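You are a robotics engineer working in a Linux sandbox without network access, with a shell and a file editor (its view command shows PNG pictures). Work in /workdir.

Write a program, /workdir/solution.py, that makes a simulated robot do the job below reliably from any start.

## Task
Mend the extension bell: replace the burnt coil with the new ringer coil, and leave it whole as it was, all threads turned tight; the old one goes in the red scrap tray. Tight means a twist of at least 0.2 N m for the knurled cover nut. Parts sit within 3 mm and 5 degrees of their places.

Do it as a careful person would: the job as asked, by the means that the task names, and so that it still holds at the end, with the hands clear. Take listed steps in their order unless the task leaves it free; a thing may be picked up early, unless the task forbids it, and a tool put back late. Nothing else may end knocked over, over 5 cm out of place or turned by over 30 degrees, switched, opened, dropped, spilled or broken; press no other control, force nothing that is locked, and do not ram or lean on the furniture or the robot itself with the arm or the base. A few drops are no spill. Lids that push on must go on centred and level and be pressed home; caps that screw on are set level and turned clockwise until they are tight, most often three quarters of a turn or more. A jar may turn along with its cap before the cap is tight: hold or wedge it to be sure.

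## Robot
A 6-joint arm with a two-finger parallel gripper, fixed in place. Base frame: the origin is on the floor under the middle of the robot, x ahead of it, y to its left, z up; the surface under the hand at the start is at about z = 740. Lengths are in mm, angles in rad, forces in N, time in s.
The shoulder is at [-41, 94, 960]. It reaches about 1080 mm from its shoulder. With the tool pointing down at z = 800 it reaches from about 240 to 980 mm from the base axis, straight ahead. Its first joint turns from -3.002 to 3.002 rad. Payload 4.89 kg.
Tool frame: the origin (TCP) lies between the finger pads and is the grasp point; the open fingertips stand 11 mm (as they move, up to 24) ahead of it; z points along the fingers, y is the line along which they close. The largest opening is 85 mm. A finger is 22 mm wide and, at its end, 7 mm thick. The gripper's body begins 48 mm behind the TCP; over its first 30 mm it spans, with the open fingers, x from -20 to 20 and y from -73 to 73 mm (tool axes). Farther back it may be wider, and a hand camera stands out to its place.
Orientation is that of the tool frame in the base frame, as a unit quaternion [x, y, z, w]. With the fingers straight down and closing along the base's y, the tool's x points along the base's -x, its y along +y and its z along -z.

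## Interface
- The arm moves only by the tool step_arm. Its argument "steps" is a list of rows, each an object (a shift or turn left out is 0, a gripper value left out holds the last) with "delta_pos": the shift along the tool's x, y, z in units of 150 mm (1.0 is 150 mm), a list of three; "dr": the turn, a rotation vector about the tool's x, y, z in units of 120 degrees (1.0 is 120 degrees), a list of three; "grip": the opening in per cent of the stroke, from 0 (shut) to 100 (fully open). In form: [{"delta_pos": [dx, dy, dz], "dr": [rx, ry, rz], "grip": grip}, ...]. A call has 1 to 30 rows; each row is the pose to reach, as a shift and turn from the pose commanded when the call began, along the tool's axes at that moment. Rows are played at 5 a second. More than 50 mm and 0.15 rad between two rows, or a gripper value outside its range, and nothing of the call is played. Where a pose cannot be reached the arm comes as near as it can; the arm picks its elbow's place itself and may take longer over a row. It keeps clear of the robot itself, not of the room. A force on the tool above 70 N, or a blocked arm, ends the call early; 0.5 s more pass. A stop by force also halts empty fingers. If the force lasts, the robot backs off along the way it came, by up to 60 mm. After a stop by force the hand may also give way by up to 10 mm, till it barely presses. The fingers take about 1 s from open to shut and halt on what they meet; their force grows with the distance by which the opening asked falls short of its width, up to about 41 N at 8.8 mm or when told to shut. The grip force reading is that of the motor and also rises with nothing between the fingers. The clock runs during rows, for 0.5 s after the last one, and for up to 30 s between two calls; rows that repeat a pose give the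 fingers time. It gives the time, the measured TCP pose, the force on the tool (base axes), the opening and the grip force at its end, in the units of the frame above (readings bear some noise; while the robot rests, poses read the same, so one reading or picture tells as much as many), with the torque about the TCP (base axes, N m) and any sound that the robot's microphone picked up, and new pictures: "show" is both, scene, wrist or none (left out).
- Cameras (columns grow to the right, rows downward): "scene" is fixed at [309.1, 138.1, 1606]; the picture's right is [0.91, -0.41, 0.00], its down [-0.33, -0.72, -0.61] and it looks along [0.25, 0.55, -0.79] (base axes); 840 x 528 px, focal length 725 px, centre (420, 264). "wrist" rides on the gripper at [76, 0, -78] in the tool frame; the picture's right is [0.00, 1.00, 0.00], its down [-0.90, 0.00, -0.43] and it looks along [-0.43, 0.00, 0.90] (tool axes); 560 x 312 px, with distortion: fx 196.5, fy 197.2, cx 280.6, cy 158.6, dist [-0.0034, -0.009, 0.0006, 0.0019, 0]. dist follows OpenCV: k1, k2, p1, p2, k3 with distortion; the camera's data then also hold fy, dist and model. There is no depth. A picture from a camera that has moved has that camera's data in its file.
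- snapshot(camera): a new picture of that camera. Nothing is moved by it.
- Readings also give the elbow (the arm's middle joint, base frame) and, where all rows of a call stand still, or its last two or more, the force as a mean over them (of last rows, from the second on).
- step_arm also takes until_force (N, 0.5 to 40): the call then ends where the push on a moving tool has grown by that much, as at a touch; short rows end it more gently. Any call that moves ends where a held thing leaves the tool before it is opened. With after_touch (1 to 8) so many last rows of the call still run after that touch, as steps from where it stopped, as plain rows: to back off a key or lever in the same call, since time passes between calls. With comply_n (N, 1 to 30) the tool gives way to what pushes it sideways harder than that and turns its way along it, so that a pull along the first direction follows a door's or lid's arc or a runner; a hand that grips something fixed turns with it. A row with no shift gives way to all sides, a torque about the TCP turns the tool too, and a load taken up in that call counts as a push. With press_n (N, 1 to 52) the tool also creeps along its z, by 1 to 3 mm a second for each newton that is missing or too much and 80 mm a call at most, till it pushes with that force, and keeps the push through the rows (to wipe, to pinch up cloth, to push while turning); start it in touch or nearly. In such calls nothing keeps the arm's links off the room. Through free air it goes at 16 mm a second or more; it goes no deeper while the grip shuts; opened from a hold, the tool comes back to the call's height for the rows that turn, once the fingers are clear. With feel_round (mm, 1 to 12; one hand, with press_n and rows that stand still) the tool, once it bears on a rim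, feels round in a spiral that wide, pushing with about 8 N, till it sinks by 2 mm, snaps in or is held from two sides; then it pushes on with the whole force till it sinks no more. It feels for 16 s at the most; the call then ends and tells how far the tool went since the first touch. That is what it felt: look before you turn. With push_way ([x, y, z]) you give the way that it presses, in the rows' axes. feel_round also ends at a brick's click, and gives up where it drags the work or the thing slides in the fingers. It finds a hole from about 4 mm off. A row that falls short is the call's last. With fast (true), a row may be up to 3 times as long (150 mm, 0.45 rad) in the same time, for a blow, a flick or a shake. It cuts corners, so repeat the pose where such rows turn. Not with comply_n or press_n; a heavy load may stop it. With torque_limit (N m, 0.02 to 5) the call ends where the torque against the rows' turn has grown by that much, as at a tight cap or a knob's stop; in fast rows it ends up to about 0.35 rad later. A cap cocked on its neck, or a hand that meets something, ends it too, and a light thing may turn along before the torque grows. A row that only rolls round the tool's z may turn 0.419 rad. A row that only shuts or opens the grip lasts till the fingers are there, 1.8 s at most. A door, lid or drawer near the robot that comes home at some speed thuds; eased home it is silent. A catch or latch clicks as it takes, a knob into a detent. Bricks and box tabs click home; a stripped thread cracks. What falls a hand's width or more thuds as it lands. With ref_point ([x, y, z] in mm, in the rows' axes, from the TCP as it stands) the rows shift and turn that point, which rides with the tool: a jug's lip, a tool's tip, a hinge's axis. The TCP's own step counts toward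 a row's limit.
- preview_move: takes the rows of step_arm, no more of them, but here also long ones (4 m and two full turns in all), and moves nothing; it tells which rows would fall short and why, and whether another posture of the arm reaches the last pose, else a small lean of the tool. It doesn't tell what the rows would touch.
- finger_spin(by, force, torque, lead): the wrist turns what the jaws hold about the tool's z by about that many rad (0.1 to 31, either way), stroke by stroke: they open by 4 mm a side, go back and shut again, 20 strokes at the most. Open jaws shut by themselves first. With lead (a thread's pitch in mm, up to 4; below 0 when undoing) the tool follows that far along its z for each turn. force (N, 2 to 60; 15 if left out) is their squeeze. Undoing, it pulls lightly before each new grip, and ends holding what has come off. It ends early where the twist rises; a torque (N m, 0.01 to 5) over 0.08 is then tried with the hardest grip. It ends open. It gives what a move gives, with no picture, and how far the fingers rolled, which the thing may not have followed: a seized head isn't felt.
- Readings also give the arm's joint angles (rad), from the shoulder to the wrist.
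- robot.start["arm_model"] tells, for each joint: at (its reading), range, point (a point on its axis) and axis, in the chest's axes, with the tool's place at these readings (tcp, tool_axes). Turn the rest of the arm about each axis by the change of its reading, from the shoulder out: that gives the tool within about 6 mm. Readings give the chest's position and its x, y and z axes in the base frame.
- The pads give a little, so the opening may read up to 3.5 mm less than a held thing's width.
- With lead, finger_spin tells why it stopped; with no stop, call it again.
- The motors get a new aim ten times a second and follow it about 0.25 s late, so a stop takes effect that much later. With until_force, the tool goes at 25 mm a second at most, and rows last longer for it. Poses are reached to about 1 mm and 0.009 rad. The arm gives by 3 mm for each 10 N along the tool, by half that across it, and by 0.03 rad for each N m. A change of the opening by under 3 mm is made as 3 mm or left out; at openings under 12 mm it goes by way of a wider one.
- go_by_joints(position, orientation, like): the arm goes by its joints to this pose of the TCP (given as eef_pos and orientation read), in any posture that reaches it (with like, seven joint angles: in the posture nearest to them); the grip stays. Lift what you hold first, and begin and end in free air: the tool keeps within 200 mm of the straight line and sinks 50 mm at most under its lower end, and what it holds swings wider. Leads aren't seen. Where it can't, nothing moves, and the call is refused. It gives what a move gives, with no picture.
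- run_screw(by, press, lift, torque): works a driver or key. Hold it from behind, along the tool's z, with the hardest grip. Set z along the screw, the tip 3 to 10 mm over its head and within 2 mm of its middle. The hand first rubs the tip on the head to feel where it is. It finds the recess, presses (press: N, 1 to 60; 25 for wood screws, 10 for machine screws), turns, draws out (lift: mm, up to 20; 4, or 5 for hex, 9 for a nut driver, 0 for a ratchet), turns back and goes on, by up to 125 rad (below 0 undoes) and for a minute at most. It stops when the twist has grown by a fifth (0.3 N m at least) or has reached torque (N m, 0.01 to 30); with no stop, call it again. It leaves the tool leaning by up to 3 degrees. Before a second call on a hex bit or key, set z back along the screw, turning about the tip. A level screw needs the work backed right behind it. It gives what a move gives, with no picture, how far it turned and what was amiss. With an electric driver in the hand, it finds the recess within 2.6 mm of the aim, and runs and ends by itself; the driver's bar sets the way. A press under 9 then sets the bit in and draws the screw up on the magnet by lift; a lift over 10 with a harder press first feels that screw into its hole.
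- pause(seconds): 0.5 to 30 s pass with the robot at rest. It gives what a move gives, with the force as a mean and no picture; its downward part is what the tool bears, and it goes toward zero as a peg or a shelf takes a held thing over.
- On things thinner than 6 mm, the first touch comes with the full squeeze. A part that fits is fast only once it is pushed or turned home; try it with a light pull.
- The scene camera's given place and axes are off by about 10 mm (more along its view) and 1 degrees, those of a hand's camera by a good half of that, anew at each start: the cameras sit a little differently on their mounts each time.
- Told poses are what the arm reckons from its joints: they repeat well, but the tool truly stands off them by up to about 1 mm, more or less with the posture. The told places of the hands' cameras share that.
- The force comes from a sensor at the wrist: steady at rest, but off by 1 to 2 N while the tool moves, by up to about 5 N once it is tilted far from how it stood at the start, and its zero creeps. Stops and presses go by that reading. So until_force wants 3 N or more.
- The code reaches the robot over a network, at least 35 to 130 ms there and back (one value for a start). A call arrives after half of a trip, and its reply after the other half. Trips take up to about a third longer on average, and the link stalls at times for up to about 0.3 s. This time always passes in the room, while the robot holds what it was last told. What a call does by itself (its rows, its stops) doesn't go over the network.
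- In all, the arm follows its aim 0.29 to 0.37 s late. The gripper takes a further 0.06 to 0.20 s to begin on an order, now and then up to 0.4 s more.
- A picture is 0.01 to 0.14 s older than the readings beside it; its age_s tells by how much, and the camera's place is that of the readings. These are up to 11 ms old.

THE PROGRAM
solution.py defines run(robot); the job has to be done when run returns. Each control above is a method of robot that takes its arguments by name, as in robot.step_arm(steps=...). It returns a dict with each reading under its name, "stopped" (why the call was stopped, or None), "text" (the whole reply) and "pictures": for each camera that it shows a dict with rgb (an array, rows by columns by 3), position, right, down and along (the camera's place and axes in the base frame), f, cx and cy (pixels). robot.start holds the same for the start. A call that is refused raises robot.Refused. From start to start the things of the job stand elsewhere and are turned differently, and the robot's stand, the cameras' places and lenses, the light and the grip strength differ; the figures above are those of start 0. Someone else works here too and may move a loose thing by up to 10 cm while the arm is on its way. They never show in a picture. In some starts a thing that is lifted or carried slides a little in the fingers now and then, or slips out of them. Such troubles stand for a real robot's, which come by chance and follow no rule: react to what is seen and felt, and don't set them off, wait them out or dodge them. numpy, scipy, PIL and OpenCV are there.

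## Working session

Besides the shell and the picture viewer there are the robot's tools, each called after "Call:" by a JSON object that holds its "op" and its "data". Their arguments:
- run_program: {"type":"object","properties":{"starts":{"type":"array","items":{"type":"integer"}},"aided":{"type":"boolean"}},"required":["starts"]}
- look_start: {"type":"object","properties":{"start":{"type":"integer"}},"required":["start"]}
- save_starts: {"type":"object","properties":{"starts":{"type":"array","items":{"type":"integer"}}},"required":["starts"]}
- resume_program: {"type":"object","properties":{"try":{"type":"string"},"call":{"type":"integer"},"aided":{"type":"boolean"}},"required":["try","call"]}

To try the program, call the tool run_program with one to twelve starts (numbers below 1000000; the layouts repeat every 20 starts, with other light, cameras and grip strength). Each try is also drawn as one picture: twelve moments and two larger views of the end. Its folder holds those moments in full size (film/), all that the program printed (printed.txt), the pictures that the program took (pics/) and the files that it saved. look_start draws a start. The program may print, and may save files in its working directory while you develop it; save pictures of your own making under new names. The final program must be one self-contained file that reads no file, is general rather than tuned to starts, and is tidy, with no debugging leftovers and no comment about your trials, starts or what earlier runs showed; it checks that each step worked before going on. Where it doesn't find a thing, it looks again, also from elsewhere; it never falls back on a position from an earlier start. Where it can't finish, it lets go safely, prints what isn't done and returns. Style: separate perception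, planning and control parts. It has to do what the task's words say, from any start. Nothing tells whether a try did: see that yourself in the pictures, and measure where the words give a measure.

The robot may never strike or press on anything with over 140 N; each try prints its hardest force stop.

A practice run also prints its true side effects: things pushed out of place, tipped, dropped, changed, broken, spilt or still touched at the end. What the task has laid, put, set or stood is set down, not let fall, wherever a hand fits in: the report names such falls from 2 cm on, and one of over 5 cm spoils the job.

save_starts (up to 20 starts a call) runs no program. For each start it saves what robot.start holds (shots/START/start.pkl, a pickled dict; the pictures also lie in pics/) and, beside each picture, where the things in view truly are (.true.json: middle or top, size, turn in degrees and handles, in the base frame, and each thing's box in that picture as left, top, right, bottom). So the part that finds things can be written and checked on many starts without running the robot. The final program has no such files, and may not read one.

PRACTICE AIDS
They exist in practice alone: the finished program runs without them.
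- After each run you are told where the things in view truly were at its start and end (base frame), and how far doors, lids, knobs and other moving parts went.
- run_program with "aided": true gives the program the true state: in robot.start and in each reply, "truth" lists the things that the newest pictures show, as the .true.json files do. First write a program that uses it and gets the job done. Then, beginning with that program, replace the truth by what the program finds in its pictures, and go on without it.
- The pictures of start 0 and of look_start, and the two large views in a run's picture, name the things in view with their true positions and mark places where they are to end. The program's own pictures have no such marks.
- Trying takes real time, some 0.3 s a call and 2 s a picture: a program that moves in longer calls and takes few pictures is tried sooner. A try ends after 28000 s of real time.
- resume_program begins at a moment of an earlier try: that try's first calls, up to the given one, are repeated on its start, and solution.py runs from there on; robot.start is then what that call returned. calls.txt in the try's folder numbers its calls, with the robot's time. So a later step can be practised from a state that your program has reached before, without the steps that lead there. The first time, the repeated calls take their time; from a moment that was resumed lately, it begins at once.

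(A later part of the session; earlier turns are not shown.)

```bash
cd /workdir; cat src/d_plan.py
```

```text
# ----------------------------------------------------------------------------------------------
# Planning
# ----------------------------------------------------------------------------------------------

class Site:
    """What is known of the table and the things on it, with maps in cells of 2 mm."""
    CELL, CELLS = 2.0, 700

    def __init__(self):
        self.bell = self.tray = None
        self.corner = np.zeros(2)
        self.bare = np.zeros((self.CELLS, self.CELLS), bool)
        self.foreign = np.zeros(self.bare.shape, np.float32)
        self.nut = Part("cover nut", NUT, STUD + 70 * Z, bite=13)
        self.cover = Part("coil cover", COVER, STUD + 37.5 * Z, bite=21)
        self.yoke = Part("yoke bar", YOKE, STUD + 52.5 * Z, bite=6.5)
        self.parts = [self.nut, self.cover, self.yoke]

    def seat_of(self, part):
        return self.bell @ make_pose(part.seat)

    def pose_of(self, part):
        return self.seat_of(part) if part.pose is None else part.pose

    def rise_of(self, part):
        """How far above its seat a part stands on its pins; None if it is not on them."""
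        offset = origin(self.pose_of(part)) - origin(self.seat_of(part))
        return offset[2] if np.linalg.norm(offset[:2]) < 3 and abs(offset[2]) < 10 else None

    def put(self, part, pose):
        """Notes where a part was seen. One that is squarely on its pins stands exactly over its seat."""
        part.pose, part.lost = pose, False
        rise, seat = self.rise_of(part), self.seat_of(part)
        aligned = part.shape.is_round or abs(pose[:3, 0] @ seat[:3, 1]) < math.sin(math.radians(4))
        if rise is not None and (part is self.nut or aligned and pose[2, 2] > 0.97):
            part.pose = shifted(seat, rise * Z) if rise > 2.5 else None

    def cells(self, points):
        return np.round((points[..., :2] - self.corner) / self.CELL).astype(np.int32).clip(0, self.CELLS - 1)

    def read(self, raster, points):
        cells = self.cells(points)
        return raster[cells[..., 1], cells[..., 0]]

    def footprint(self, points):
        mask = np.zeros(self.bare.shape, np.uint8)
        return cv2.fillConvexPoly(mask, cv2.convexHull(self.cells(points)), 1) > 0

    def widened(self, raster, margin):
        size = 2 * round(margin / self.CELL) + 1
        return cv2.dilate(np.float32(raster), cv2.getStructuringElement(cv2.MORPH_ELLIPSE, (size, size)))

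    def room(self, mask):
        """For each cell, the distance to the nearest one outside the mask."""
        return cv2.distanceTransform(np.uint8(mask), cv2.DIST_L2, 5) * self.CELL

    def survey(self, views):
        """Maps the bare table. Whatever is there besides the known things is taken to rise steeply
        from its border."""
        self.corner = origin(self.bell)[:2] - self.CELL * self.CELLS / 2
        steps = np.arange(self.CELLS) * self.CELL
        points = grid(steps + self.corner[0], steps + self.corner[1], (TABLE,)).reshape(self.CELLS, self.CELLS, 3)
        known = self.blocks() + ([] if self.tray is None else [place(self.tray, TRAY_RIM)])
        for view, block in itertools.product(views, known):
            view.hide(np.vstack([block, block * (1, 1, 0) + TABLE * Z]), 3)
        bare, taken = chart(views, points.transpose(1, 0, 2))
        bare |= self.widened(np.any([self.footprint(block) for block in known], axis=0), 25) > 0
        taken = self.room(self.widened(self.room(taken) > 5, 45)) > 40
        self.bare = (self.room(self.widened(bare, 5)) > 5) & ~taken
        self.foreign = np.float32(np.minimum(2 * self.room(taken) + 10, 280) * taken)

    def blocks(self, without=None):
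        """The bell and its parts, as points whose hull is filled up to their height."""
        parts = [part for part in self.parts if part is not without and not part.lost]
        return ([place(self.bell, block) for block in BELL_BLOCKS]
                + [place(self.pose_of(part), part.shape.corners) for part in parts])

    def heights(self, without=None):
        """Height above the table of the highest thing in each cell."""
        heights = self.foreign.copy()
        if self.bell is None:
            return heights
        if self.tray is not None:
            heights[self.footprint(place(self.tray, TRAY_RIM))] = TRAY_RIM[0, 2]
            heights[self.footprint(place(self.tray, TRAY_RIM * 0.88))] = TRAY_FLOOR
        for block in self.blocks(without):
            np.maximum(heights, block[:, 2].max() - TABLE, out=heights, where=self.footprint(block))
        return heights

    def open_table(self, reach):
        """Points of the table round the bell where nothing tall is known to stand."""
        points = square_about(origin(self.bell), reach, 4)
        return points[(self.read(self.foreign, points) < 90) & (self.read(self.heights() - self.foreign, points) < 5)]

    def supports(self, centre, reach, part):
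        """Points near the centre on which the part may have come to rest."""
        points = square_about(centre, reach, 5)
        heights = self.heights(part) * (self.foreign == 0)
        low, high = (self.read(raster, points) for raster in (-self.widened(-heights, 8), self.widened(heights, 8)))
        uneven = high - low > 8
        return np.vstack([points + low[:, None] * Z, points[uneven] + np.minimum(high, low + 16)[uneven, None] * Z])

    def support_under(self, pose, part):
        return TABLE + self.read(self.heights(part) * (self.foreign == 0), origin(pose))

    def veil(self, view, part):
        """Tells the view what the known things hide. The cover's edges and slots are left out, as
        they look like steel parts."""
        for block in self.blocks(part):
            top = block[block[:, 2] > block[:, 2].max() - 3]
            if len(top) > 2:
                view.roof(top)
        if part is not self.cover and not self.cover.lost:
            corners = place(self.pose_of(self.cover), COVER.corners)
            view.clear[view.region(corners, 2) & ~view.region(corners[np.argsort(corners[:, 2])[4:]], -2)] = 0

    def plausibility(self, part):
        """A function that rates poses of the part: 0 where it would be afloat or inside something."""
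        shape, heights = part.shape, self.heights(part) * (self.foreign == 0)
        solid = -self.widened(-heights, 6) * (part is not self.cover)
        props = self.widened(heights, max(shape.size) / 2)
        others = [origin(self.pose_of(other)) for other in self.parts if other is not part and not other.lost]

        def near(poses, points):
            return (np.linalg.norm(origin(poses)[:, None] - np.reshape(points, (-1, 3)), axis=-1) < 9).sum(1)

        def rate(poses):
            middle, bottom = origin(poses), lowest(shape, poses) - TABLE
            possible = ((bottom > -5) & (bottom < self.read(props, middle) + 9) & (near(poses, others) == 0)
                        & (middle[:, 2] - TABLE > self.read(solid, middle) + min(shape.size) / 2 - 4))
            return possible * 0.95 ** near(poses, part.doubted)

        return rate


class Kinematics:
    """The arm's joints, from the model that the robot gives of itself."""
    ELBOW, WRIST_BEND, ROLL = 2, 4, 5

    def __init__(self, start):
        model = start["arm_model"]
        self.moving = np.flatnonzero(np.any(model["axis"], axis=1))
        chest = make_pose(start["chest position"], np.transpose(start["chest axes"]))
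        self.axes = unit(np.array(model["axis"])[self.moving] @ chest[:3, :3].T)
        self.points = place(chest, np.array(model["point"])[self.moving])
        self.home = chest @ make_pose(model["tcp"], Rotation.from_matrix(np.transpose(model["tool_axes"])).as_matrix())
        self.rest = np.array(model["at"])[self.moving]
        self.limits = np.array(model["range"])[self.moving] + (0.12, -0.12)
        self.limits[self.ELBOW, 0] = 0.33
        self.limits[self.WRIST_BEND] = self.rest[self.WRIST_BEND] + np.array([-1.1, 1.1])

    def outward(self, point):
        """The level direction from the arm's foot to the point."""
        return unit((point - self.points[0]) * (1, 1, 0))

    def bearing(self, point):
        return math.atan2(*self.outward(point)[1::-1])

    def forward(self, joints):
        """The tool's pose, and each joint's point and axis."""
        motion, points, axes = np.eye(4), [], []
        for point, axis, rotation in zip(self.points, self.axes, turn(self.axes * (joints - self.rest)[:, None])):
            points.append(motion[:3, :3] @ point + motion[:3, 3])
            axes.append(motion[:3, :3] @ axis)
            motion = motion @ make_pose(point - rotation @ point, rotation)
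        return motion @ self.home, np.array(points), np.array(axes)

    def solve(self, goal):
        """Joint angles, well within their ranges, that reach the goal in the usual posture, or None."""
        joints = self.rest.copy()
        slew = wrapped(self.bearing(origin(goal)) - self.bearing(origin(self.home)))
        upright = make_pose(axes=swing(goal[:3, 2], -Z) @ goal[:3, :3])
        joints[0] += slew
        joints[self.ROLL] += slew - heading_of(upright) + heading_of(self.home)
        for _ in range(25):
            pose, points, axes = self.forward(joints)
            error = difference(pose, goal) * (1, 1, 1, 300, 300, 300)
            if np.linalg.norm(error) < 1:
                joints[self.ROLL] = wrapped(joints[self.ROLL])
                return joints if np.all((joints > self.limits[:, 0]) & (joints < self.limits[:, 1])) else None
            jacobian = np.hstack([np.cross(axes, origin(pose) - points), 300 * axes]).T
            step = np.linalg.solve(jacobian.T @ jacobian + 100 * np.eye(6), jacobian.T @ error)
            joints += step / max(1, np.abs(step).max() / 0.5)
            joints[self.ELBOW] = max(joints[self.ELBOW], 0.2)
        return None


def hand_points(*openings):
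    """Points on the outside of the hand and its camera, in the tool frame."""
    points = [grid((-24, 0, 24), (-45, 0, 45), (-46,)), circle(50, 12, -78 * Z), circle(55, 12, -150 * Z),
              grid((55, 80, 105), (-30, 0, 30), (-58,)), grid((112,), (-30, 0, 30), (-75, -110))]
    for opening, side in itertools.product(openings, (-1, 1)):
        tip, inner = fingertip(opening), opening / 2
        finger = [grid((-11, -4, 4, 11), (inner, inner + 7), (tip,)),
                  grid((-11, 0, 11), (inner, inner + 12), (tip - 18,)),
                  grid((-14, 0, 14), (inner, inner + 21), (tip - 39,)),
                  grid((-20, 0, 20), (inner + 33,), (tip - 58,))]
        points.append(np.vstack(finger) * (1, side, 1))
    return np.vstack(points)


def surface_points(shape):
    return np.vstack([shape.corners, shape.skin[:, 0], shape.edges[:, 0]])


def backed(tool, length):
    """The tool's pose drawn back along its fingers."""
    return shifted(tool, -length * tool[:3, 2])


@dataclass(eq=False)
class Grasp:
    in_hand: np.ndarray  # the part's pose in the tool frame
    up: np.ndarray       # the direction of its highest face, in the tool frame
    width: float
    opening: float
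    cost: float
    square: bool         # straight from above, at its middle


def closing_directions(shape, pose):
    if not shape.is_round:
        axes = [axis for axis, size in zip(pose[:3, :3].T, shape.size) if size <= 80]
    elif abs(pose[2, 2]) > 0.7:
        axes = list(circle(1, 24)[:12] @ pose[:3, :3].T)
    else:
        axes = [unit(np.cross(pose[:3, 2], Z)), pose[:3, 2]]
    return [side * axis for axis in axes for side in (-1, 1) if abs(axis[2]) < 0.7]


def grasps(part, pose, pitches):
    """Ways to take the part. A pitched hand takes it by the upper edge toward which it leans back."""
    shape = part.shape
    up = upward(shape, pose)
    for closing in closing_directions(shape, pose):
        if abs(closing @ up) > 0.5:
            continue
        along = np.cross(closing, up)
        across = shape.is_round or abs(closing @ pose[:3, 0]) < 0.5
        top, half_length, width = extent(shape, pose, up), extent(shape, pose, along), 2 * extent(shape, pose, closing)
        for pitch, slide, shallow, gap in itertools.product(pitches, (0, -1, 1), (0, 2.5), (16, 7)):
            ahead = -math.cos(pitch) * up - math.sin(pitch) * along
            if pitch:
                tips = max(top - 14, 0) * up + math.copysign(max(half_length - 14, 0), pitch) * along
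                tips = tips + min(6, (top - 11 * abs(math.sin(pitch)) - 1.5) / math.cos(pitch)) * ahead
                if shape is NUT and top < 10:  # only the pads' lower corners reach its rim
                    tips = tips - 11 * math.sin(pitch) * along
            else:
                tips = (top - min(part.bite, 2 * top - 2.5)) * up
            tips = tips + slide * max(5, 0.4 * half_length) * along - shallow * ahead
            axes = np.column_stack([np.cross(closing, ahead), closing, ahead])
            tool = make_pose(origin(pose) + tips - fingertip(width) * ahead, axes)
            cost = pitch ** 2 + abs(slide) + 0.2 * shallow + 0.3 * (gap < 10) + 2 * (width > 70)
            square = across and not pitch and not slide
            yield Grasp(inverse(tool) @ pose, up @ axes, width, min(width + gap, 85), cost, square)


def turns_to_upright(shape, up):
    """Quarter turns in the jaws that right a part whose own direction up points upward."""
    if shape is COVER:
        return 0 if up[2] > 0.7 else 1 if abs(up[0]) > 0.7 else 2
    if shape is NUT:
        return 0 if up[2] > 0.7 else 1 if up[2] > -0.7 else 2
    return 0 if abs(up[2]) > 0.7 else 1


def set_down_pose(shape, in_hand, up, heading, point):
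    """The tool's pose that stands the held thing on the point, with its direction up upward."""
    axes = pointing_down(heading) @ swing(up, -Z) @ in_hand[:3, :3]
    return make_pose(point + extent(shape, make_pose(axes=axes), Z) * Z, axes) @ inverse(in_hand)


class Planner:
    """Chooses viewpoints, grasps, places to set things down and the ways between them."""
    PITCHES = tuple(np.radians([0, 12, -12, 24, -24, 35, -35, 45, -45, 55, -55]))

    def __init__(self, site, kinematics):
        self.site, self.kinematics = site, kinematics

    def terrain(self, without, margin):
        return self.site.widened(self.site.heights(without), margin)

    def clearance(self, terrain, poses, points):
        points = place(poses, points)
        return (points[..., 2] - TABLE - self.site.read(terrain, points)).min(-1)

    def posture(self, terrain, tool):
        """Joint angles for the pose, if it is in reach with the wrist clear of the terrain."""
        joints = self.kinematics.solve(tool)
        if joints is None:
            return None
        wrist = np.vstack([circle(45, 6, point - 65 * Z) for point in self.kinematics.forward(joints)[1][3:5]])
        return joints if self.clearance(terrain, np.eye(4), wrist) > 5 else None

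    def workable(self, terrain, tool, rise=45):
        return all(self.posture(terrain, pose) is not None for pose in (tool, shifted(tool, rise * Z)))

    def roll_at(self, tool):
        """How far the last joint is from the middle of its range when the tool points down like this."""
        return abs(wrapped(self.kinematics.bearing(origin(tool)) + math.pi - 0.15 - heading_of(tool)))

    def viewpoint(self, target, roll, height, offset=(0, 0), without=None):
        """A pose, as near as may be over the target, from which to look at it; None if there is none."""
        terrain, hand = self.terrain(without, 15), hand_points(85)
        axes = pointing_down(self.kinematics.bearing(target) + math.pi + roll)
        over = np.array([*target[:2], TABLE + height]) + axes[:, :2] @ offset
        for back, rise in sorted(itertools.product(range(0, 260, 20), range(0, 100, 20)), key=sum):
            tool = make_pose(over - back * self.kinematics.outward(target) + rise * Z, axes)
            if self.clearance(terrain, tool, hand) > 20 and self.posture(terrain, tool) is not None:
                return tool
        return None

    def route(self, start, joints, goal, points, without, margin):
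        """Poses from above the start to above the goal that keep the points just clear of the terrain."""
        final = self.kinematics.solve(goal)
        lean = Rotation.from_matrix(swing(start[:3, 2], goal[:3, 2])).as_rotvec()
        roll = heading_of(make_pose(axes=(turn(lean) @ start[:3, :3]).T @ goal[:3, :3]))
        if final is not None:
            change = final - joints
            roll += 2 * math.pi * round((change[Kinematics.ROLL] - change[0] - roll) / (2 * math.pi))
        count = math.ceil(max(distance(start, goal) / 22, (np.linalg.norm(lean) + abs(roll)) / 0.13, 1))
        share = np.linspace(0, 1, count + 1)[:, None]
        poses = make_pose(origin(start) + share * (origin(goal) - origin(start)),
                          turn(share * lean) @ start[:3, :3] @ turn(share * roll * Z))
        needed = poses[:, 2, 3] + margin - self.clearance(self.terrain(without, 12), poses, points)
        needed = np.maximum(ndimage.maximum_filter1d(needed, 3), poses[:, 2, 3])
        steps = np.arange(count + 1)
        poses[:, 2, 3] = (needed - 20 * np.abs(steps[:, None] - steps)).max(1)
        return poses

    def clear_grasps(self, part, pose, pitches, terrain):
        """The grasps whose hand keeps off the terrain, with the tool's pose for each."""
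        hands = {}
        for grasp in grasps(part, pose, pitches):
            key = round(grasp.width), round(grasp.opening)
            if key not in hands:
                hands[key] = hand_points(*key)
            tool = pose @ inverse(grasp.in_hand)
            if self.clearance(terrain, tool, hands[key]) > 0.8:
                yield grasp, tool

    def square_grasp(self, part, pose=None, upright=True):
        """The best grasp from straight above, of an upright part if that is asked; None if there is none."""
        pose = self.site.pose_of(part) if pose is None else pose
        if upright and turns_to_upright(part.shape, pose[2, :3]):
            return None
        terrain, wide = self.terrain(part, 2), self.terrain(part, 20)
        options = [(grasp, tool) for grasp, tool in self.clear_grasps(part, pose, (0,), terrain) if grasp.square]

        def cost(option):
            grasp, tool = option
            cramped = self.clearance(wide, tool, hand_points(grasp.opening)) < 0.5
            return grasp.cost + 0.1 * self.roll_at(tool) + 0.25 * cramped

        return next((grasp for grasp, tool in sorted(options, key=cost) if self.workable(terrain, tool)), None)

    def free_spots(self, part, near, room):
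        """Points of bare table near a place that have about that much room round them, the best first."""
        site = self.site
        points = square_about(origin(site.bell), 450, 10)
        free = site.read(site.room(site.bare & (site.heights(part) == 0)), points)
        inland = site.read(site.room(ndimage.binary_fill_holes(site.bare)), points)
        radius = np.linalg.norm((points - self.kinematics.points[0])[:, :2], axis=1)
        past_gongs = place(inverse(site.bell), points)[:, 1] + 20
        cost = (np.linalg.norm((points - near)[:, :2], axis=1) + 6 * (room - free).clip(0) + 2 * (110 - inland).clip(0)
                + 0.5 * past_gongs.clip(0) + 4 * (radius - 790).clip(0) + 2 * (380 - radius).clip(0))
        cost[free < max(part.shape.size) / 2 + 12] = np.inf
        for _ in range(6):
            if np.isfinite(cost.min()):
                best = points[cost.argmin()]
                yield best
                cost[np.linalg.norm(points - best, axis=1) < 50] = np.inf

    def set_downs(self, part, in_hand, up, opening, points, heading):
        """Workable tool poses that stand the held part on one of the points, turned as little as may be
        from the heading. Where the fingers would meet the table first, the part stays a little above it."""
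        terrain = self.terrain(part, 5)
        hand = hand_points(2 * extent(part.shape, in_hand, Y), opening)
        for point, change in itertools.product(points, sorted(np.radians(np.arange(-150, 181, 30)), key=abs)):
            tool = set_down_pose(part.shape, in_hand, up, heading + change, point)
            short = max(0, 1 - self.clearance(terrain, tool, hand))
            if short < (9 if part.shape in (NUT, YOKE) else 2) and self.workable(terrain, tool):
                yield shifted(tool, short * Z)

    def regrasps(self, part, pose, terrain):
        """Grasps with the direction to turn upward, those first that bring the part nearest to upright."""
        options, now = [], turns_to_upright(part.shape, pose[2, :3])
        for grasp, tool in self.clear_grasps(part, pose, self.PITCHES, terrain):
            for quarter in (0, -1, 1):
                up = turn(quarter * math.pi / 2 * Y) @ grasp.up
                lean = math.acos(np.clip(-up[2], -1, 1))
                left = turns_to_upright(part.shape, up @ grasp.in_hand[:3, :3])
                if lean < 1.17 and left <= now:
                    cost = 10 * left + grasp.cost + lean ** 2 + 0.02 * self.roll_at(tool)
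                    options.append((cost, left, grasp, tool, up))
        return [option[1:] for option in sorted(options, key=lambda option: option[0])]

    def can_go_on(self, part, pose, terrain):
        """Whether a part set down like this can be taken for fitting, or be turned further."""
        left = turns_to_upright(part.shape, pose[2, :3])
        if not left:
            return self.square_grasp(part, pose) is not None
        better = [tool for after, _, tool, _ in self.regrasps(part, pose, terrain) if after < left]
        return any(self.workable(terrain, tool) for tool in better[:16])

    def regrasp(self, part):
        """A grasp, and the tool's pose that then sets the part down where and how it is easier to take."""
        pose, terrain = self.site.pose_of(part), self.terrain(part, 2)
        spots = list(self.free_spots(part, origin(pose), 115))[:3]
        tried = set()
        for _, grasp, tool, up in self.regrasps(part, pose, terrain):
            key = tuple(np.round(np.concatenate([tool[:3, 1:3].ravel(), up]), 1))
            if key not in tried and self.workable(terrain, tool):
                for goal in self.set_downs(part, grasp.in_hand, up, grasp.opening, spots, heading_of(tool)):
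                    rest = goal @ grasp.in_hand
                    if self.can_go_on(part, shifted(rest, (TABLE - lowest(part.shape, rest)) * Z), terrain):
                        return grasp, goal, up
            tried.add(key)
        raise Trouble(f"there is no way to take the {part.name} where it lies")

    def fitting_pose(self, part, in_hand, heading):
        """The tool's pose that has the held part on its seat."""
        axes = levelled(part.shape, make_pose(axes=pointing_down(heading) @ in_hand[:3, :3]))[:3, :3]
        return make_pose(origin(self.site.seat_of(part)), axes) @ inverse(in_hand)

    def fitting_turn(self, part, in_hand):
        """0 or pi: the tool's heading relative to the bell's. The parts go back the way round they
        were; over a coil, the camera stays above the plate."""
        if part.shape is COIL:
            first = math.pi * (part.seat[0] > 0)
        elif part.shape is NUT:
            over = make_pose(origin(self.site.bell), pointing_down(heading_of(self.site.bell)))
            first = math.pi * (self.roll_at(over) > math.pi / 2)
        else:
            first = math.pi * (in_hand[0, 0] < 0)
        terrain = self.terrain(part, 2)
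        for half_turn in (first, math.pi - first):
            if self.workable(terrain, self.fitting_pose(part, in_hand, heading_of(self.site.bell) + half_turn), 70):
                return half_turn
        raise Trouble("the bell is out of reach")
```

```bash
cd /workdir; sed -n 1,340p src/e_control.py
```

```text
# ----------------------------------------------------------------------------------------------
# Control
# ----------------------------------------------------------------------------------------------

class Slipped(Trouble):
    """The held thing has left the fingers."""


class Arm:
    """Moves the tool to poses in the base frame, and watches the grip on what it holds."""

    def __init__(self, robot, kinematics):
        self.robot, self.moving = robot, kinematics.moving
        self.held_width = None
        self._read(robot.start)
        self.aim = self.pose

    def _read(self, reply):
        self.pose = make_pose(reply["eef_pos"], Rotation.from_quat(reply["orientation"]).as_matrix())
        self.joints = np.array(reply["joint angles"])[self.moving]
        self.opening = reply["gripper_width"]
        self.force, self.torque = np.array(reply["force"]), np.array(reply["ft_torque"])

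    @property
    def roll(self):
        return self.joints[Kinematics.ROLL]

    def _row(self, pose, opening):
        change = difference(np.eye(4), inverse(self.aim) @ pose)
        row = {"delta_pos": (change[:3] / 150).tolist(), "dr": (change[3:] / math.radians(120)).tolist()}
        return row if opening is None else {**row, "grip": min(100.0, opening / 0.85)}

    def play(self, poses, opening=None, **options):
        """Runs through the poses, one a row. Returns whether a stop that was asked for ended the move."""
        for first in range(0, len(poses), 30):
            batch = poses[first:first + 30]
            reply = self.robot.step_arm(steps=[self._row(pose, opening) for pose in batch], **options)
            self._read(reply)
            error = difference(batch[-1], self.pose)
            arrived = not reply["stopped"] and np.linalg.norm(error[:3]) < 6 and np.linalg.norm(error[3:]) < 0.06
            # Rows are relative, so in free air the aim is kept from drifting off the measured pose.
            drift = 0.25 * error * (np.linalg.norm(self.force) < 2.5)
            self.aim = nudged(batch[-1], drift) if arrived and "press_n" not in options else self.pose
            if self.held_width and (self.opening < self.held_width - 4 or "left the tool" in (reply["stopped"] or "")):
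                self.held_width = None
                raise Slipped("it slipped out of the fingers")
            if reply["stopped"] and options:
                return True
            if not arrived and "press_n" not in options:
                raise Trouble("the arm did not get there")
        return False

    def _line(self, goal, step):
        change = difference(self.aim, goal)
        count = math.ceil(max(np.linalg.norm(change[:3]) / step, np.linalg.norm(change[3:]) / 0.13, 1))
        return list(nudged(self.aim, np.arange(1, count + 1)[:, None] / count * change))

    def move(self, goal, opening=None):
        self.play(self._line(goal, 25) + [goal], opening)

    def feel(self, goal, force=4.0):
        """Moves slowly toward the goal. Returns whether it met something on the way."""
        start, way = self.aim, difference(self.aim, goal)
        if not self.play(self._line(goal, 3), until_force=force):
            return False
        share = (origin(self.pose) - origin(start)) @ way[:3] / (way[:3] @ way[:3] + 1e-6)
        self.aim = nudged(start, np.clip(share, 0, 1) * way)
        return True

    def feel_for_hole(self):
        self.play([self.aim] * 3, press_n=8, feel_round=3, push_way=(-self.aim[2, :3]).tolist())

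    def spin(self, to, advance=0.0, step=0.4, **options):
        """Rolls the tool until the last joint stands at an angle, and advances it along its axis."""
        angle, start = to - self.roll, self.aim
        count = max(1, math.ceil(abs(angle) / step))
        share = np.arange(1, count + 1)[:, None] / count
        poses = start @ make_pose(share * advance * Z, turn(share * angle * Z))
        per_call = int(3.0 / step)
        return any(self.play(list(poses[i:i + per_call]), **options) for i in range(0, count, per_call))

    def grip(self, width):
        """Shuts the fingers hard. Returns whether they hold something of that width."""
        self.play([self.aim], 0)
        self.held_width = self.opening if -3.5 < self.opening - width < 2.5 else None
        return self.held_width is not None

    def open(self, opening):
        self.held_width = None
        self.play([self.aim], opening)

    def picture(self, camera):
        return self.robot.snapshot(camera=camera)["pictures"][camera]


class Hand:
    """The arm with what it carries, moving clear of the things on the table."""

    def __init__(self, arm, site, planner):
        self.arm, self.site, self.planner = arm, site, planner
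        self.part = self.in_hand = self.as_taken = self.up = self.release_opening = None

    def points(self, opening=None):
        points = hand_points(self.arm.opening, opening or self.arm.opening)
        if self.part:
            points = np.vstack([points, place(self.in_hand, surface_points(self.part.shape))])
        return points

    def above(self, tool, margin=8.0):
        """The pose raised until the hand and its load are clear to move sideways."""
        clearance = self.planner.clearance(self.planner.terrain(self.part, 12), tool, self.points())
        return shifted(tool, max(0, margin - clearance) * Z)

    def travel(self, goal, opening=None):
        arm = self.arm
        poses = self.planner.route(arm.aim, arm.joints, goal, self.points(opening), self.part, 7.5 if self.part else 15)
        if distance(poses[0], arm.aim) > 2:
            arm.move(poses[0])
        arm.play(list(poses[1:]) + [poses[-1]], opening)
        if distance(poses[-1], goal) > 0.5:
            arm.move(goal)

    def hold(self, part, pose, grasp):
        """Notes that the fingers have shut on the part, which lay at that pose."""
        self.part, self.up, self.release_opening, part.doubted = part, grasp.up, grasp.opening, ()
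        self.in_hand = self.as_taken = inverse(self.arm.pose) @ pose
        self.in_hand[1, 3] = 0

    def let_go(self):
        """Notes where the part was when it left the fingers."""
        part, self.part = self.part, None
        part.pose = self.arm.pose @ self.in_hand
        return part


class Scout:
    """Takes the camera to where it can see a thing, and keeps the site up to date."""

    def __init__(self, hand):
        self.hand, self.arm, self.site, self.planner = hand, hand.arm, hand.site, hand.planner
        self.mount = Mount()

    def _hide_fingers(self, view, tool, opening):
        for block in finger_blocks(opening):
            view.hide(place(tool, block))
        return view

    def look(self):
        return self._hide_fingers(View(self.arm.picture("wrist"), self.mount), self.arm.pose, self.arm.opening)

    def look_from(self, target, stations):
        """Views of the target from stations: roll, height and offset in the tool's x and y."""
        views = []
        for roll, height, offset in stations:
            viewpoint = self.planner.viewpoint(target, roll, height, offset, self.hand.part)
            if viewpoint is not None:
                self.hand.travel(viewpoint, None if self.hand.part else 85)
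                views.append(self.look())
                self._hide_load(views[-1])
        return views

    def look_round(self, target, height, offset=0):
        rolls = sorted((-2.0, 0.0, 2.0), key=lambda roll: roll * self.arm.roll)
        return self.look_from(target, [(roll, height, (offset, 0)) for roll in rolls])

    def _hide_load(self, view):
        if self.hand.part:
            view.hide(place(self.arm.pose @ self.hand.in_hand, self.hand.part.shape.corners), 4)

    def _places_about(self, centre):
        """The centre, then places ever farther round it that are over the table."""
        places = np.vstack([circle(170, 6, centre), circle(330, 10, centre)])
        on_table = self.site.read(self.site.widened(self.site.bare, 40), places) > 0
        return [centre] + list(places[on_table])

    def _bell_hints(self):
        """Places where the bell may stand: as seen from afar, then all along the table."""
        if self.site.bell is not None:
            yield origin(self.site.bell)
        views = [View(self.arm.picture("scene"), Mount()), self.look()]
        sightings = [seek_pattern(BELL_PATTERN, [view], (500, 0), 1000) for view in views]
        for pose, mark in sorted(sightings, key=lambda sighting: -sighting[1]):
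            if mark > 0.4:
                yield origin(pose)
        for bearing in (0, 0.45, 0.9, 1.35, -0.45, -0.9, -1.35):
            yield np.array([650 * math.cos(bearing), 650 * math.sin(bearing), TABLE])

    def _sight_bell(self, height):
        for hint in self._bell_hints():
            views = self.look_from(hint, [(0.0, height, (0, 0))])
            if views:
                pose, mark = seek_pattern(BELL_PATTERN, views, hint, 300)
                if mark > 0.6:
                    return pose, views
        raise GiveUp("the bell was not found")

    def survey(self):
        """Finds the bell, calibrates the camera on it and maps the table. Returns the views."""
        for _ in range(3):
            self.mount.error = np.eye(4)
            bell, wide = self._sight_bell(240)
            self.site.bell, centre = bell, origin(bell)
            wide += self.look_from(centre, [(-1.05, 240, (0, 0))])
            close = self.look_from(centre, [(roll, 135, (-25, side)) for roll in (-2.1, 0, 2.1) for side in (-45, 45)])
            wide += self.look_from(centre, [(1.05, 240, (0, 0))])
            self.site.bell = calibrate(seek_pattern(BELL_PATTERN, wide + close, centre, 40)[0], wide + close)
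            if all(outline_support(self.site.bell, [view]) >= 12 for view in wide + close):
                self.site.survey(wide + close)
                return wide + close
        raise GiveUp("the bell could not be measured")

    def track_bell(self, views):
        """Corrects the bell's pose from views of it. Returns whether it is still about where it was."""
        bell = refine(PLATE, self.site.bell, views, np.array([2, 2, 1e-3, 1e-5, 1e-5, 0.015]), reaches=(7, 4, 2, 2))
        if outline_support(bell, views) < 20:
            return False
        self.site.bell = bell
        return True

    def find_bell_again(self):
        bell, views = self._sight_bell(200)
        self.site.bell = bell
        if not self.track_bell(views + self.look_round(origin(bell), 150)):
            raise Trouble("the bell could not be measured")

    def sight_tray(self, views, centre, reach):
        """Notes the tray's pose, if the views show it near the centre. Returns whether they do."""
        pose, mark = seek_pattern(TRAY_PATTERN, views, centre, reach) if views else (None, 0)
        if mark > 0.75:
            self.site.tray = pose
        return mark > 0.75

    def find_tray(self, views=()):
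        centre = origin(self.site.bell if self.site.tray is None else self.site.tray)
        if not self.sight_tray(views, centre, 500) and not any(
                self.sight_tray(self.look_round(spot, 220), spot, 300) for spot in self._places_about(centre)):
            raise GiveUp("the scrap tray was not found")

    def find_new_coil(self, views):
        """The new coil as a part; it is still lost if the views do not show it."""
        pose, mark = seek_standing(COIL, views, self.site.open_table(500))
        coil = Part("new coil", COIL, STUD + 32 * Z, bite=20, pose=self.site.bell, lost=True)
        if mark > RECOGNISED:
            coil.pose, coil.lost = pose, False
        self.site.parts.append(coil)
        return coil

    def tell_coils_apart(self):
        """Finds out which of the two fitted coils is the burnt one, and returns it as a part."""
        views = self.look_round(origin(self.site.bell @ make_pose(STUD)), 115)
        if not self.track_bell(views):
            self.find_bell_again()
            raise Trouble("the bell has been moved")
        seats = np.array([STUD + side * CORE_SPACING * X + 32 * Z for side in (-1, 1)])
        burnt, sound = (score(shape, self.site.bell @ make_pose(seats), views) for shape in (BURNT_COIL, COIL))
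        side = int(np.argmax(burnt - sound))
        if burnt[side] < max(sound[side], 0.4) or sound[1 - side] < burnt[1 - side]:
            raise Trouble("no burnt coil is to be seen")
        coil = Part("burnt coil", BURNT_COIL, seats[side], bite=20)
        self.site.parts += [coil, Part("sound coil", COIL, seats[1 - side], bite=20)]
        return coil

    def _seek(self, part, views, centre, reach):
        site = self.site
        for view in views:
            site.veil(view, part)
        guesses = [shifted(site.seat_of(part), rise * Z) for rise in range(0, 32, 4)] + [site.pose_of(part)]
        return seek(part.shape, views, site.supports(centre, reach, part), guesses, site.plausibility(part))

    def _look_closely(self, part, pose, far_views):
        """The pose of a part that seemed to lie at this one, or None if it is not there."""
        site, last = self.site, self.site.pose_of(part)
        part.pose, part.lost = pose, False
        views = self.look_round(origin(pose), pose[2, 3] - TABLE + 80, 30) or far_views
        pose, mark = self._seek(part, views, origin(pose), 25)
        part.pose, part.lost = last, True
        if mark < RECOGNISED - 0.05:
            return None
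        pose = settled(part.shape, pose, views, site.support_under(pose, part))
        pose = right_way_up(part.shape, pose, views + far_views)
        return pose if pose[:3, 0] @ last[:3, 0] > 0 else half_turned(pose)

    def hunt(self, part):
        """Searches for a lost part, however it lies, and makes sure of it from close by."""
        for spot in self._places_about(origin(self.site.pose_of(part))):
            views = self.look_round(spot, 155)
            if distance(make_pose(spot), self.site.bell) < 130 and not self.track_bell(views):
                self.find_bell_again()
            for _ in range(2 if views else 0):
                seeming, mark = self._seek(part, views, spot, 170)
                if mark < RECOGNISED - 0.12:
                    break
                pose = self._look_closely(part, seeming, views)
                if pose is not None:
                    self.site.put(part, pose)
                    return
                part.doubted += (origin(seeming),) * 4
        raise GiveUp(f"the {part.name} was not found")

    def confirm(self, part):
        """The part's pose as seen from here. Raises Trouble if it is not where it should be."""
        view, on_pins = self.look(), self.site.rise_of(part) is not None
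        if on_pins:
            self.track_bell([view])
        expected = self.site.pose_of(part)
        (pose, mark), (off, off_mark) = (locate(part.shape, expected, [view], leeway) for leeway in (SEATED, RESTING))
        if off_mark > mark + 0.08:
            pose, mark = off, off_mark
        if mark < RECOGNISED - 0.1 or on_pins and distance(pose, expected) > 3.5:
            raise Trouble(f"the {part.name} is not where it was")
        if not on_pins:
            part.pose = pose
        return self.site.pose_of(part)

    def between_fingers(self, part, expected):
        """Whether the part is still to be seen at that pose, now that the fingers are round it."""
        return locate(part.shape, expected, [self.look()], SEATED)[1] > RECOGNISED - 0.15

    def check_load(self):
        """Measures how the part sits in the fingers. Returns the view with the part left out."""
        hand, view, tool = self.hand, self.look(), self.arm.pose
        (pose, mark), (slid, slid_mark) = (locate(hand.part.shape, tool @ hand.as_taken, [view], leeway, tool[:3, :3])
                                           for leeway in (HELD, SLID))
        if slid_mark > mark + 0.08:
            pose, mark = slid, slid_mark
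        if mark > RECOGNISED - 0.05:
            hand.in_hand = inverse(tool) @ pose
        self._hide_load(view)
        return view


class Fitter:
    """Takes, sets down, fits and screws the parts, and checks each of these."""
    PITCH = 1.0          # of the stud's thread
    FREE_RISE = 6.0      # how far above its seat the nut leaves the thread
    ROLL_LIMIT = 2.85
    TIGHT, WELL_TIGHT = 0.24, 0.33

    def __init__(self, hand, scout):
        self.hand, self.scout = hand, scout
```

```bash
cd /workdir; sed -n 341,665p src/e_control.py; cat dev/rec.py dev/meddle.py
```

```text
        self.arm, self.site, self.planner = hand.arm, hand.site, hand.planner

    def take(self, part, upright=True):
        """Gets the part into the fingers from straight above, moving or righting it first if need be."""
        for _ in range(5):
            if part.lost:
                self.scout.hunt(part)
            try:
                grasp, goal = self.planner.square_grasp(part, upright=upright), None
                if grasp is None:
                    grasp, goal, up = self.planner.regrasp(part)
                self._grasp(part, grasp)
            except Trouble:
                part.lost = True
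                part.doubted += (origin(self.site.pose_of(part)),)
                raise
            if part is self.site.nut and self.site.rise_of(part) is not None:
                self._unscrew(self.site.rise_of(part))
            self._lift()
            if goal is None:
                return
            self.hand.up = up
            self._set_down(goal)
        raise Trouble(f"the {part.name} could not be righted")

    def _grasp(self, part, grasp):
        arm, hand = self.arm, self.hand
        hand.travel(backed(self.site.pose_of(part) @ inverse(grasp.in_hand), 45), grasp.opening)
        pose = self.scout.confirm(part)
        tool = pose @ inverse(grasp.in_hand)
        arm.move(backed(tool, 34))
        try:
            if arm.feel(tool, 5):
                if distance(arm.pose, tool) > 2.5:
                    raise Trouble(f"the fingers met something on their way to the {part.name}")
                arm.move(backed(arm.pose, 1.5))
            if not self.scout.between_fingers(part, pose):
                raise Trouble(f"the {part.name} has been moved")
            if not arm.grip(grasp.width):
                raise Trouble(f"the fingers missed the {part.name}")
        except Trouble:
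            arm.open(grasp.opening)
            arm.move(backed(arm.aim, 45))
            raise
        hand.hold(part, pose, grasp)

    def _lift(self):
        start = self.arm.aim
        if self.arm.feel(self.hand.above(shifted(start, 6 * Z)), 12):
            self.arm.feel(start)
            self._release().lost = True
            raise Trouble("the part is caught")

    def _release(self):
        part = self.hand.let_go()
        self.arm.open(self.hand.release_opening)
        self.arm.move(backed(self.arm.aim, 45))
        return part

    def _set_down(self, goal, support=0.0):
        """Lowers the held part until it bears, and lets go of it."""
        arm, hand = self.arm, self.hand
        hand.travel(hand.above(shifted(goal, 14 * Z)))
        if not arm.feel(shifted(goal, -8 * Z)) or arm.pose[2, 3] > goal[2, 3] + 10:
            arm.move(hand.above(shifted(arm.aim, 15 * Z)))
            raise Trouble(f"the {hand.part.name} does not bear where it should")
        part = self._release()
        part.pose = levelled(part.shape, part.pose)
        part.pose = shifted(part.pose, (TABLE + support - lowest(part.shape, part.pose)) * Z)

    def _set_down_on(self, points, support=0.0):
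        hand = self.hand
        goal = next(self.planner.set_downs(hand.part, hand.in_hand, hand.up, hand.release_opening,
                                           [point + support * Z for point in points], heading_of(self.arm.aim)), None)
        if goal is None:
            raise Trouble(f"there is no place for the {hand.part.name}")
        self._set_down(goal, support)

    def park(self):
        """Sets what is held on the bare table close by."""
        part = self.hand.part
        self._set_down_on(self.planner.free_spots(part, origin(self.arm.pose), max(part.shape.size) / 2 + 32))

    def take_off(self, part):
        self.take(part)
        self.park()

    def in_tray(self, part):
        middle = place(inverse(self.site.tray), [origin(self.site.pose_of(part))])[0]
        return bool(np.all(np.abs(middle) < (48, 38, 24)))

    def scrap(self, part):
        site, hand = self.site, self.hand
        if part.lost:
            self.scout.hunt(part)
            if self.in_tray(part) and self.planner.square_grasp(part, upright=False) is None:
                return
        self.take(part, upright=False)
        for _ in range(3):
            middle = origin(site.tray)
            hand.travel(hand.above(set_down_pose(part.shape, hand.in_hand, hand.up, self._easy_heading(middle), middle)))
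            if self.scout.sight_tray([self.scout.check_load()], middle, 30):
                break
            self.scout.find_tray()
        self._set_down_on([origin(site.tray)], TRAY_FLOOR)
        part.lost = True
        self.scout.confirm(part)
        part.lost = False
        if not self.in_tray(part):
            raise Trouble(f"the {part.name} is not in the tray")

    def _easy_heading(self, point):
        """The tool's heading, or the nearest one that leaves the last joint well within its range."""
        middle = self.planner.kinematics.bearing(point) + math.pi
        return middle + np.clip(wrapped(heading_of(self.arm.aim) - middle), -1.5, 1.5)

    def _lower_onto_pins(self, seated, rise):
        """Lowers the held part until it stands that far above its seat. Returns whether it got there."""
        arm, site = self.arm, self.site

        def offset():
            return origin(arm.pose @ self.hand.in_hand) - origin(site.seat_of(self.hand.part))

        goal, slack = shifted(seated, (rise - 5) * Z), 3 if rise else 4.5
        arm.move(self.hand.above(seated, 5))
        arm.feel(goal)
        for _ in range(2):
            if offset()[2] < rise + slack:
                break
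            arm.feel_for_hole()
            arm.feel(shifted(arm.aim, (goal[2, 3] - arm.aim[2, 3]) * Z))
            if offset()[2] < rise + slack:
                site.bell = shifted(site.bell, offset() * (1, 1, 0))  # feeling round may drag the bell
        return offset()[2] < rise + slack

    def _insert(self, part, rise=0.0):
        """Takes the held part over its pins, lines it up by sight and lowers it onto them."""
        hand = self.hand
        half_turn = self.planner.fitting_turn(part, hand.in_hand)

        def seated():
            return self.planner.fitting_pose(part, hand.in_hand, heading_of(self.site.bell) + half_turn)

        for _ in range(3):
            hand.travel(hand.above(seated()))
            if not self.scout.track_bell([self.scout.check_load()]):
                self.scout.find_bell_again()
                hand.travel(hand.above(seated()))
            if abs(hand.in_hand[0, 3]) > 10 or abs(hand.in_hand[2, 2]) < math.cos(0.25):
                raise Trouble(f"the {part.name} sits badly in the fingers")
            if self._lower_onto_pins(seated(), rise):
                return
            self._lift()
        raise Trouble(f"the {part.name} does not go on")

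    def _check_seated(self, part, views):
        """The part counts as fitted if the views show it on its seat, and else as lost."""
        self.scout.track_bell(views)
        seat = self.site.seat_of(part)
        pose, mark = locate(part.shape, seat, views, SEATED if len(views) < 2 else (2, 2, 2, *SEATED[3:]))
        change = difference(seat, pose)
        part.pose = None
        if mark < RECOGNISED or np.linalg.norm(change[:3]) > 2.5 or abs(change[5]) > math.radians(4):
            part.lost = True
            raise Trouble(f"the {part.name} does not sit right")

    def fit(self, part):
        if part.lost:
            self.scout.hunt(part)
        if part.pose is not None:
            self.take(part)
            self._insert(part)
            self._release()
            self._check_seated(part, [self.scout.look()])

    def _regrip(self, roll, rise):
        """Lets go of the nut, rolls the hand to an angle of its last joint and takes hold again,
        for a nut that stands that far above its seat. Returns the twist that the free hand reads."""
        arm, nut = self.arm, self.site.nut
        height = rise + NUT.size[2] / 2 - nut.bite + fingertip(NUT.size[0])
        arm.open(self.hand.release_opening)
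        arm.move(make_pose(origin(self.site.seat_of(nut)) + height * Z, swing(arm.aim[:3, 2], -Z) @ arm.aim[:3, :3]))
        arm.spin(roll)
        idle = arm.torque[2]
        if not arm.grip(NUT.size[0]):
            raise Slipped("the fingers missed the nut")
        return idle

    def _comes_up(self):
        """Whether what is held follows a light pull."""
        start, height = self.arm.aim, self.arm.pose[2, 3]
        self.arm.move(shifted(start, 3 * Z))
        if self.arm.pose[2, 3] > height + 1.5:
            return True
        self.arm.move(start)
        return False

    def _unscrew(self, rise):
        """Turns the held nut, which stands that far above its seat, until it is free of the thread."""
        for _ in range(16):
            turns = (self.arm.roll + self.ROLL_LIMIT) / (2 * math.pi)
            lead = np.clip(self.FREE_RISE + 0.7 - rise, 0, turns * self.PITCH)
            self.arm.spin(-self.ROLL_LIMIT, -lead)
            rise += lead
            if rise > self.FREE_RISE - 0.5 and self._comes_up():
                return
            self._regrip(self.ROLL_LIMIT, rise)
        self._release().lost = True
        raise Trouble("the nut does not come off")

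    def _tighten(self):
        """Turns the nut on in small steps. Returns the greatest twist that it bore."""
        idle, twist = self._regrip(min(self.arm.roll, 1.5), 0.0), 0.0
        for _ in range(9):
            self.arm.spin(self.arm.roll + 0.1, step=0.05)
            twist = max(twist, self.arm.torque[2] - idle)
            if twist > self.WELL_TIGHT:
                break
        return twist

    def screw_on(self, nut):
        arm = self.arm
        self.take(nut)
        self._insert(nut, self.FREE_RISE)
        lead = self.ROLL_LIMIT / math.pi * self.PITCH
        twist = 0.0
        for stroke in range(14):
            self._regrip(-self.ROLL_LIMIT, max(self.FREE_RISE - stroke * lead, lead))
            arm.move(shifted(arm.aim, -1.0 * Z))
            if arm.spin(self.ROLL_LIMIT, lead, step=0.2, torque_limit=0.12):
                twist = self._tighten()
                if twist > self.TIGHT:
                    break
        self._release()
        self._check_seated(nut, self.scout.look_round(origin(self.site.seat_of(nut)), 135))
        if twist <= self.TIGHT:
            nut.lost = True
            raise Trouble("the nut does not get tight")
        print(f"The nut is tight at {twist:.2f} N m.")

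    def recover(self):
        """After a trouble: the hand is empty and clear of the things."""
        if self.hand.part and self.arm.held_width is None:
            self.hand.let_go().lost = True
        if self.hand.part:
            self.park()
        elif distance(self.hand.above(self.arm.aim), self.arm.aim) > 1:
            self.arm.move(backed(self.arm.aim, 30))

    def withdraw(self):
        """Leaves the hand empty, high above the table."""
        for _ in range(3):
            try:
                if self.hand.part:
                    self.recover()
                break
            except Trouble as trouble:
                print(f"Setting down: {trouble}.")
        if self.hand.part:
            self.arm.feel(shifted(self.arm.aim, (TABLE - self.arm.aim[2, 3]) * Z))
            self._release()
        viewpoint = self.planner.viewpoint(origin(self.arm.aim), 0.0, 230)
        if viewpoint is not None:
            self.hand.travel(viewpoint, 85)


# ----------------------------------------------------------------------------------------------
# The job
# ----------------------------------------------------------------------------------------------

def persevere(fitter, step, *arguments):
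    """Carries out a step, with a fresh start after each trouble."""
    for attempt in range(8):
        try:
            if attempt:
                fitter.recover()
            return step(*arguments)
        except Trouble as trouble:
            print(f"Trouble: {trouble}.")
    raise GiveUp("a step failed time after time")


def mend(site, scout, fitter):
    """Does the job, and yields after each of STAGES."""
    views = persevere(fitter, scout.survey)
    persevere(fitter, scout.find_tray, views)
    new_coil = scout.find_new_coil(views)
    if new_coil.lost:
        persevere(fitter, scout.hunt, new_coil)
    site.survey(views)
    yield
    for part in (site.nut, site.cover, site.yoke):
        persevere(fitter, fitter.take_off, part)
        yield
    burnt_coil = persevere(fitter, scout.tell_coils_apart)
    persevere(fitter, fitter.scrap, burnt_coil)
    yield
    new_coil.seat = burnt_coil.seat
    for part in (new_coil, site.yoke, site.cover):
        persevere(fitter, fitter.fit, part)
        yield
    persevere(fitter, fitter.screw_on, site.nut)
    yield


STAGES = ("find the things", "take off the nut", "take off the cover", "take off the yoke", "scrap the burnt coil",
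          "fit the new coil", "fit the yoke", "fit the cover", "screw the nut tight")


def run(robot):
    site, kinematics = Site(), Kinematics(robot.start)
    hand = Hand(Arm(robot, kinematics), site, Planner(site, kinematics))
    scout = Scout(hand)
    fitter = Fitter(hand, scout)
    done = 0
    try:
        for _ in mend(site, scout, fitter):
            done += 1
        print("The bell is mended.")
    except (GiveUp, robot.Refused) as reason:
        print(f"Stopped: {reason}. Not done: {', '.join(STAGES[done:])}.")
    try:
        fitter.withdraw()
    except (Trouble, robot.Refused) as trouble:
        print(f"The hand could not be withdrawn: {trouble}.")


# ---- practice-only recorder and tracer ----
import pickle as _pk, time as _tm, traceback as _tb
_LOG=[]; _TR=[]; _DEPTH=[0]; _PR=print; _OBJ={}
def _now():
    return f"c{len(_LOG)-1:4d} t{next((l[2]['t'] for l in _LOG[::-1] if 't' in l[2]),0):6.1f} "
def print(*a):
    _TR.append(_now()+'  '*_DEPTH[0]+'PRINT '+' '.join(map(str,a))); _PR(_now(),*a)
def _fmt(x):
    if isinstance(x,np.ndarray) and x.shape==(4,4):
        return f"<{x[0,3]:.1f} {x[1,3]:.1f} {x[2,3]:.1f} h{math.degrees(heading_of(x)):.1f} t{math.degrees(math.acos(np.clip(x[2,2],-1,1))):.1f}>"
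    if isinstance(x,np.ndarray): return str(np.round(x,2)) if x.size<8 else f'[{x.shape}]'
    if isinstance(x,Part): return x.name
    if isinstance(x,Shape): return x.material+str(int(x.size[0]))
    if isinstance(x,Grasp): return f'G(w{x.width:.0f} o{x.opening:.0f} c{x.cost:.2f} {_fmt(x.in_hand)} up{_fmt(x.up)})'
    if isinstance(x,View): return f'v{getattr(x,"_n","")}'
    if isinstance(x,dict): return 'bell' if x is BELL_PATTERN else 'tray' if x is TRAY_PATTERN else '{}'
    if isinstance(x,(tuple,list)): return '('+','.join(map(_fmt,x))+')' if len(x)<10 else f'({len(x)})'
    if isinstance(x,(float,np.floating)): return f'{x:.2f}'
    if isinstance(x,(int,bool,str,np.bool_,np.integer)) or x is None: return str(x)
    return ''
def _trace(owner,name,leaf=False,nargs=9):
    f=owner[name] if isinstance(owner,dict) else getattr(owner,name)
    def g(*a,**k):
        head=_now()+'  '*_DEPTH[0]+name+' '+' '.join(map(_fmt,a[:nargs])); i=len(_TR); _TR.append(head); _DEPTH[0]+=1; t0=_tm.process_time()
        try: r=f(*a,**k)
        except Exception as e:
            _TR[i]+=f' !! {type(e).__name__} {e}'; raise
        finally: _DEPTH[0]-=1
        dt=_tm.process_time()-t0
        if name in('locate','seek'): _OBJ.setdefault('found',[]).append((_fmt(a[0]),r[0],r[1],[v._n for v in a[2 if name=='locate' else 1]]))
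        _TR[i]+=(' -> '+_fmt(r) if r is not None else '')+(f' [{dt:.1f}s]' if dt>1.5 and leaf else ''); return r
    if isinstance(owner,dict): owner[name]=g
    else: setattr(owner,name,g)
for _n in('locate',): _trace(globals(),_n,True,3)
for _n in('seek',): _trace(globals(),_n,True,2)
for _n in('seek_pattern','seek_standing','calibrate','right_way_up','settled'): _trace(globals(),_n,True)
for _n in('square_grasp','regrasp','fitting_turn'): _trace(Planner,_n,True)
for _n in('_look_closely','survey','track_bell','find_bell_again','find_tray','tell_coils_apart','hunt','confirm','check_load'): _trace(Scout,_n)
for _n in [n for n in vars(Fitter) if callable(getattr(Fitter,n)) and n not in('__init__','_easy_heading','in_tray','_set_down_on')]: _trace(Fitter,_n)
for _n in('feel','feel_for_hole','grip'): _trace(Arm,_n)
_vi=View.__init__
def _vinit(s,*a):
    _vi(s,*a); s._n=len(_LOG)-1
View.__init__=_vinit
_ss=Scout._seek
def _sseek(s,part,views,centre,reach):
    import copy
    _OBJ.setdefault('seeks',[]).append(dict(name=part.name,views=[v._n for v in views],centre=centre,reach=reach,bell=s.site.bell,tray=s.site.tray,parts=[(p.name,p.seat,p.pose,p.lost,p.doubted) for p in s.site.parts]))
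    return _ss(s,part,views,centre,reach)
Scout._seek=_sseek
_si=Scout.__init__
def _sinit(s,*a):
    _si(s,*a); _OBJ['scout']=s
Scout.__init__=_sinit
class _Rec:
    def __init__(s,robot):
        s._r=robot; s.start=robot.start; s.Refused=robot.Refused; _LOG.append(('start',{},robot.start))
    def __getattr__(s,name):
        f=getattr(s._r,name)
        def g(**kw):
            if '_meddle' in globals(): return _meddle(s._r,name,kw)
            rep=f(**kw); _LOG.append((name,kw,rep)); return rep
        return g
_run=run
def run(robot):
    try: _run(_Rec(robot))
    except Exception:
        _TR.append(_tb.format_exc()); _PR(_tb.format_exc()[-900:])
    finally:
        open('log.pkl','wb').write(_pk.dumps(_LOG)); open('trace.txt','w').write('\n'.join(_TR)+'\n')
        sc=_OBJ['scout']; open('state.pkl','wb').write(_pk.dumps(dict(seeks=_OBJ.get('seeks',[]),drops=_OBJ.get('drops',[]),found=_OBJ.get('found',[]),mount=sc.mount.error,bell=sc.site.bell,tray=sc.site.tray,foreign=sc.site.foreign.astype(np.uint16),bare=sc.site.bare,corner=sc.site.corner)))

# ---- practice only: lets carried parts go at random, to exercise the recovery ----
import random as _random
_RND=None; _CHANCE={'cover nut':0.6,'coil cover':0.5,'yoke bar':0.5,'burnt coil':0.5,'new coil':0.5}; _MOST=2; _DONE={}
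def _meddle(robot,name,kw):
    global _RND
    _RND=_RND or _random.Random(str(robot.start['pictures']['wrist']['rgb'][100,:9].tolist()))
    hand=_OBJ['scout'].hand; part=hand.part
    if name=='step_arm' and part and hand.arm.held_width and len(kw)==1 and len(kw['steps'])>=5 and np.linalg.norm(kw['steps'][-1]['delta_pos'][:2])>0.4 \
            and _DONE.get(part.name,0)<_MOST and _RND.random()<_CHANCE.get(part.name,0):
        _DONE[part.name]=_DONE.get(part.name,0)+1
        rows=kw['steps']; d=[150*np.linalg.norm(r['delta_pos'][:2]) for r in rows]
        near=[i for i,x in enumerate(d) if x<120 or x>d[-1]-100]; k=_RND.choice(near)
        rows=[dict(r,grip=min(100,(hand.arm.held_width+12)/0.85)) if i>=k else r for i,r in enumerate(rows[:k+3])]
        rep=robot.step_arm(steps=rows); _LOG.append((name,dict(steps=rows),rep))
        rep=dict(robot.pause(seconds=1)); _LOG.append(('pause',{},rep))
        rep['stopped']='the held thing left the tool'; _OBJ.setdefault('drops',[]).append((part.name,len(_LOG)-1))
        return rep
    rep=getattr(robot,name)(**kw); _LOG.append((name,kw,rep)); return rep
def print(*a):
    _TR.append(_now()+'  '*_DEPTH[0]+'PRINT '+' '.join(map(str,a)))
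    if not str(a[0]).startswith(('Trouble','The nut')): _PR(_now(),*a)
```

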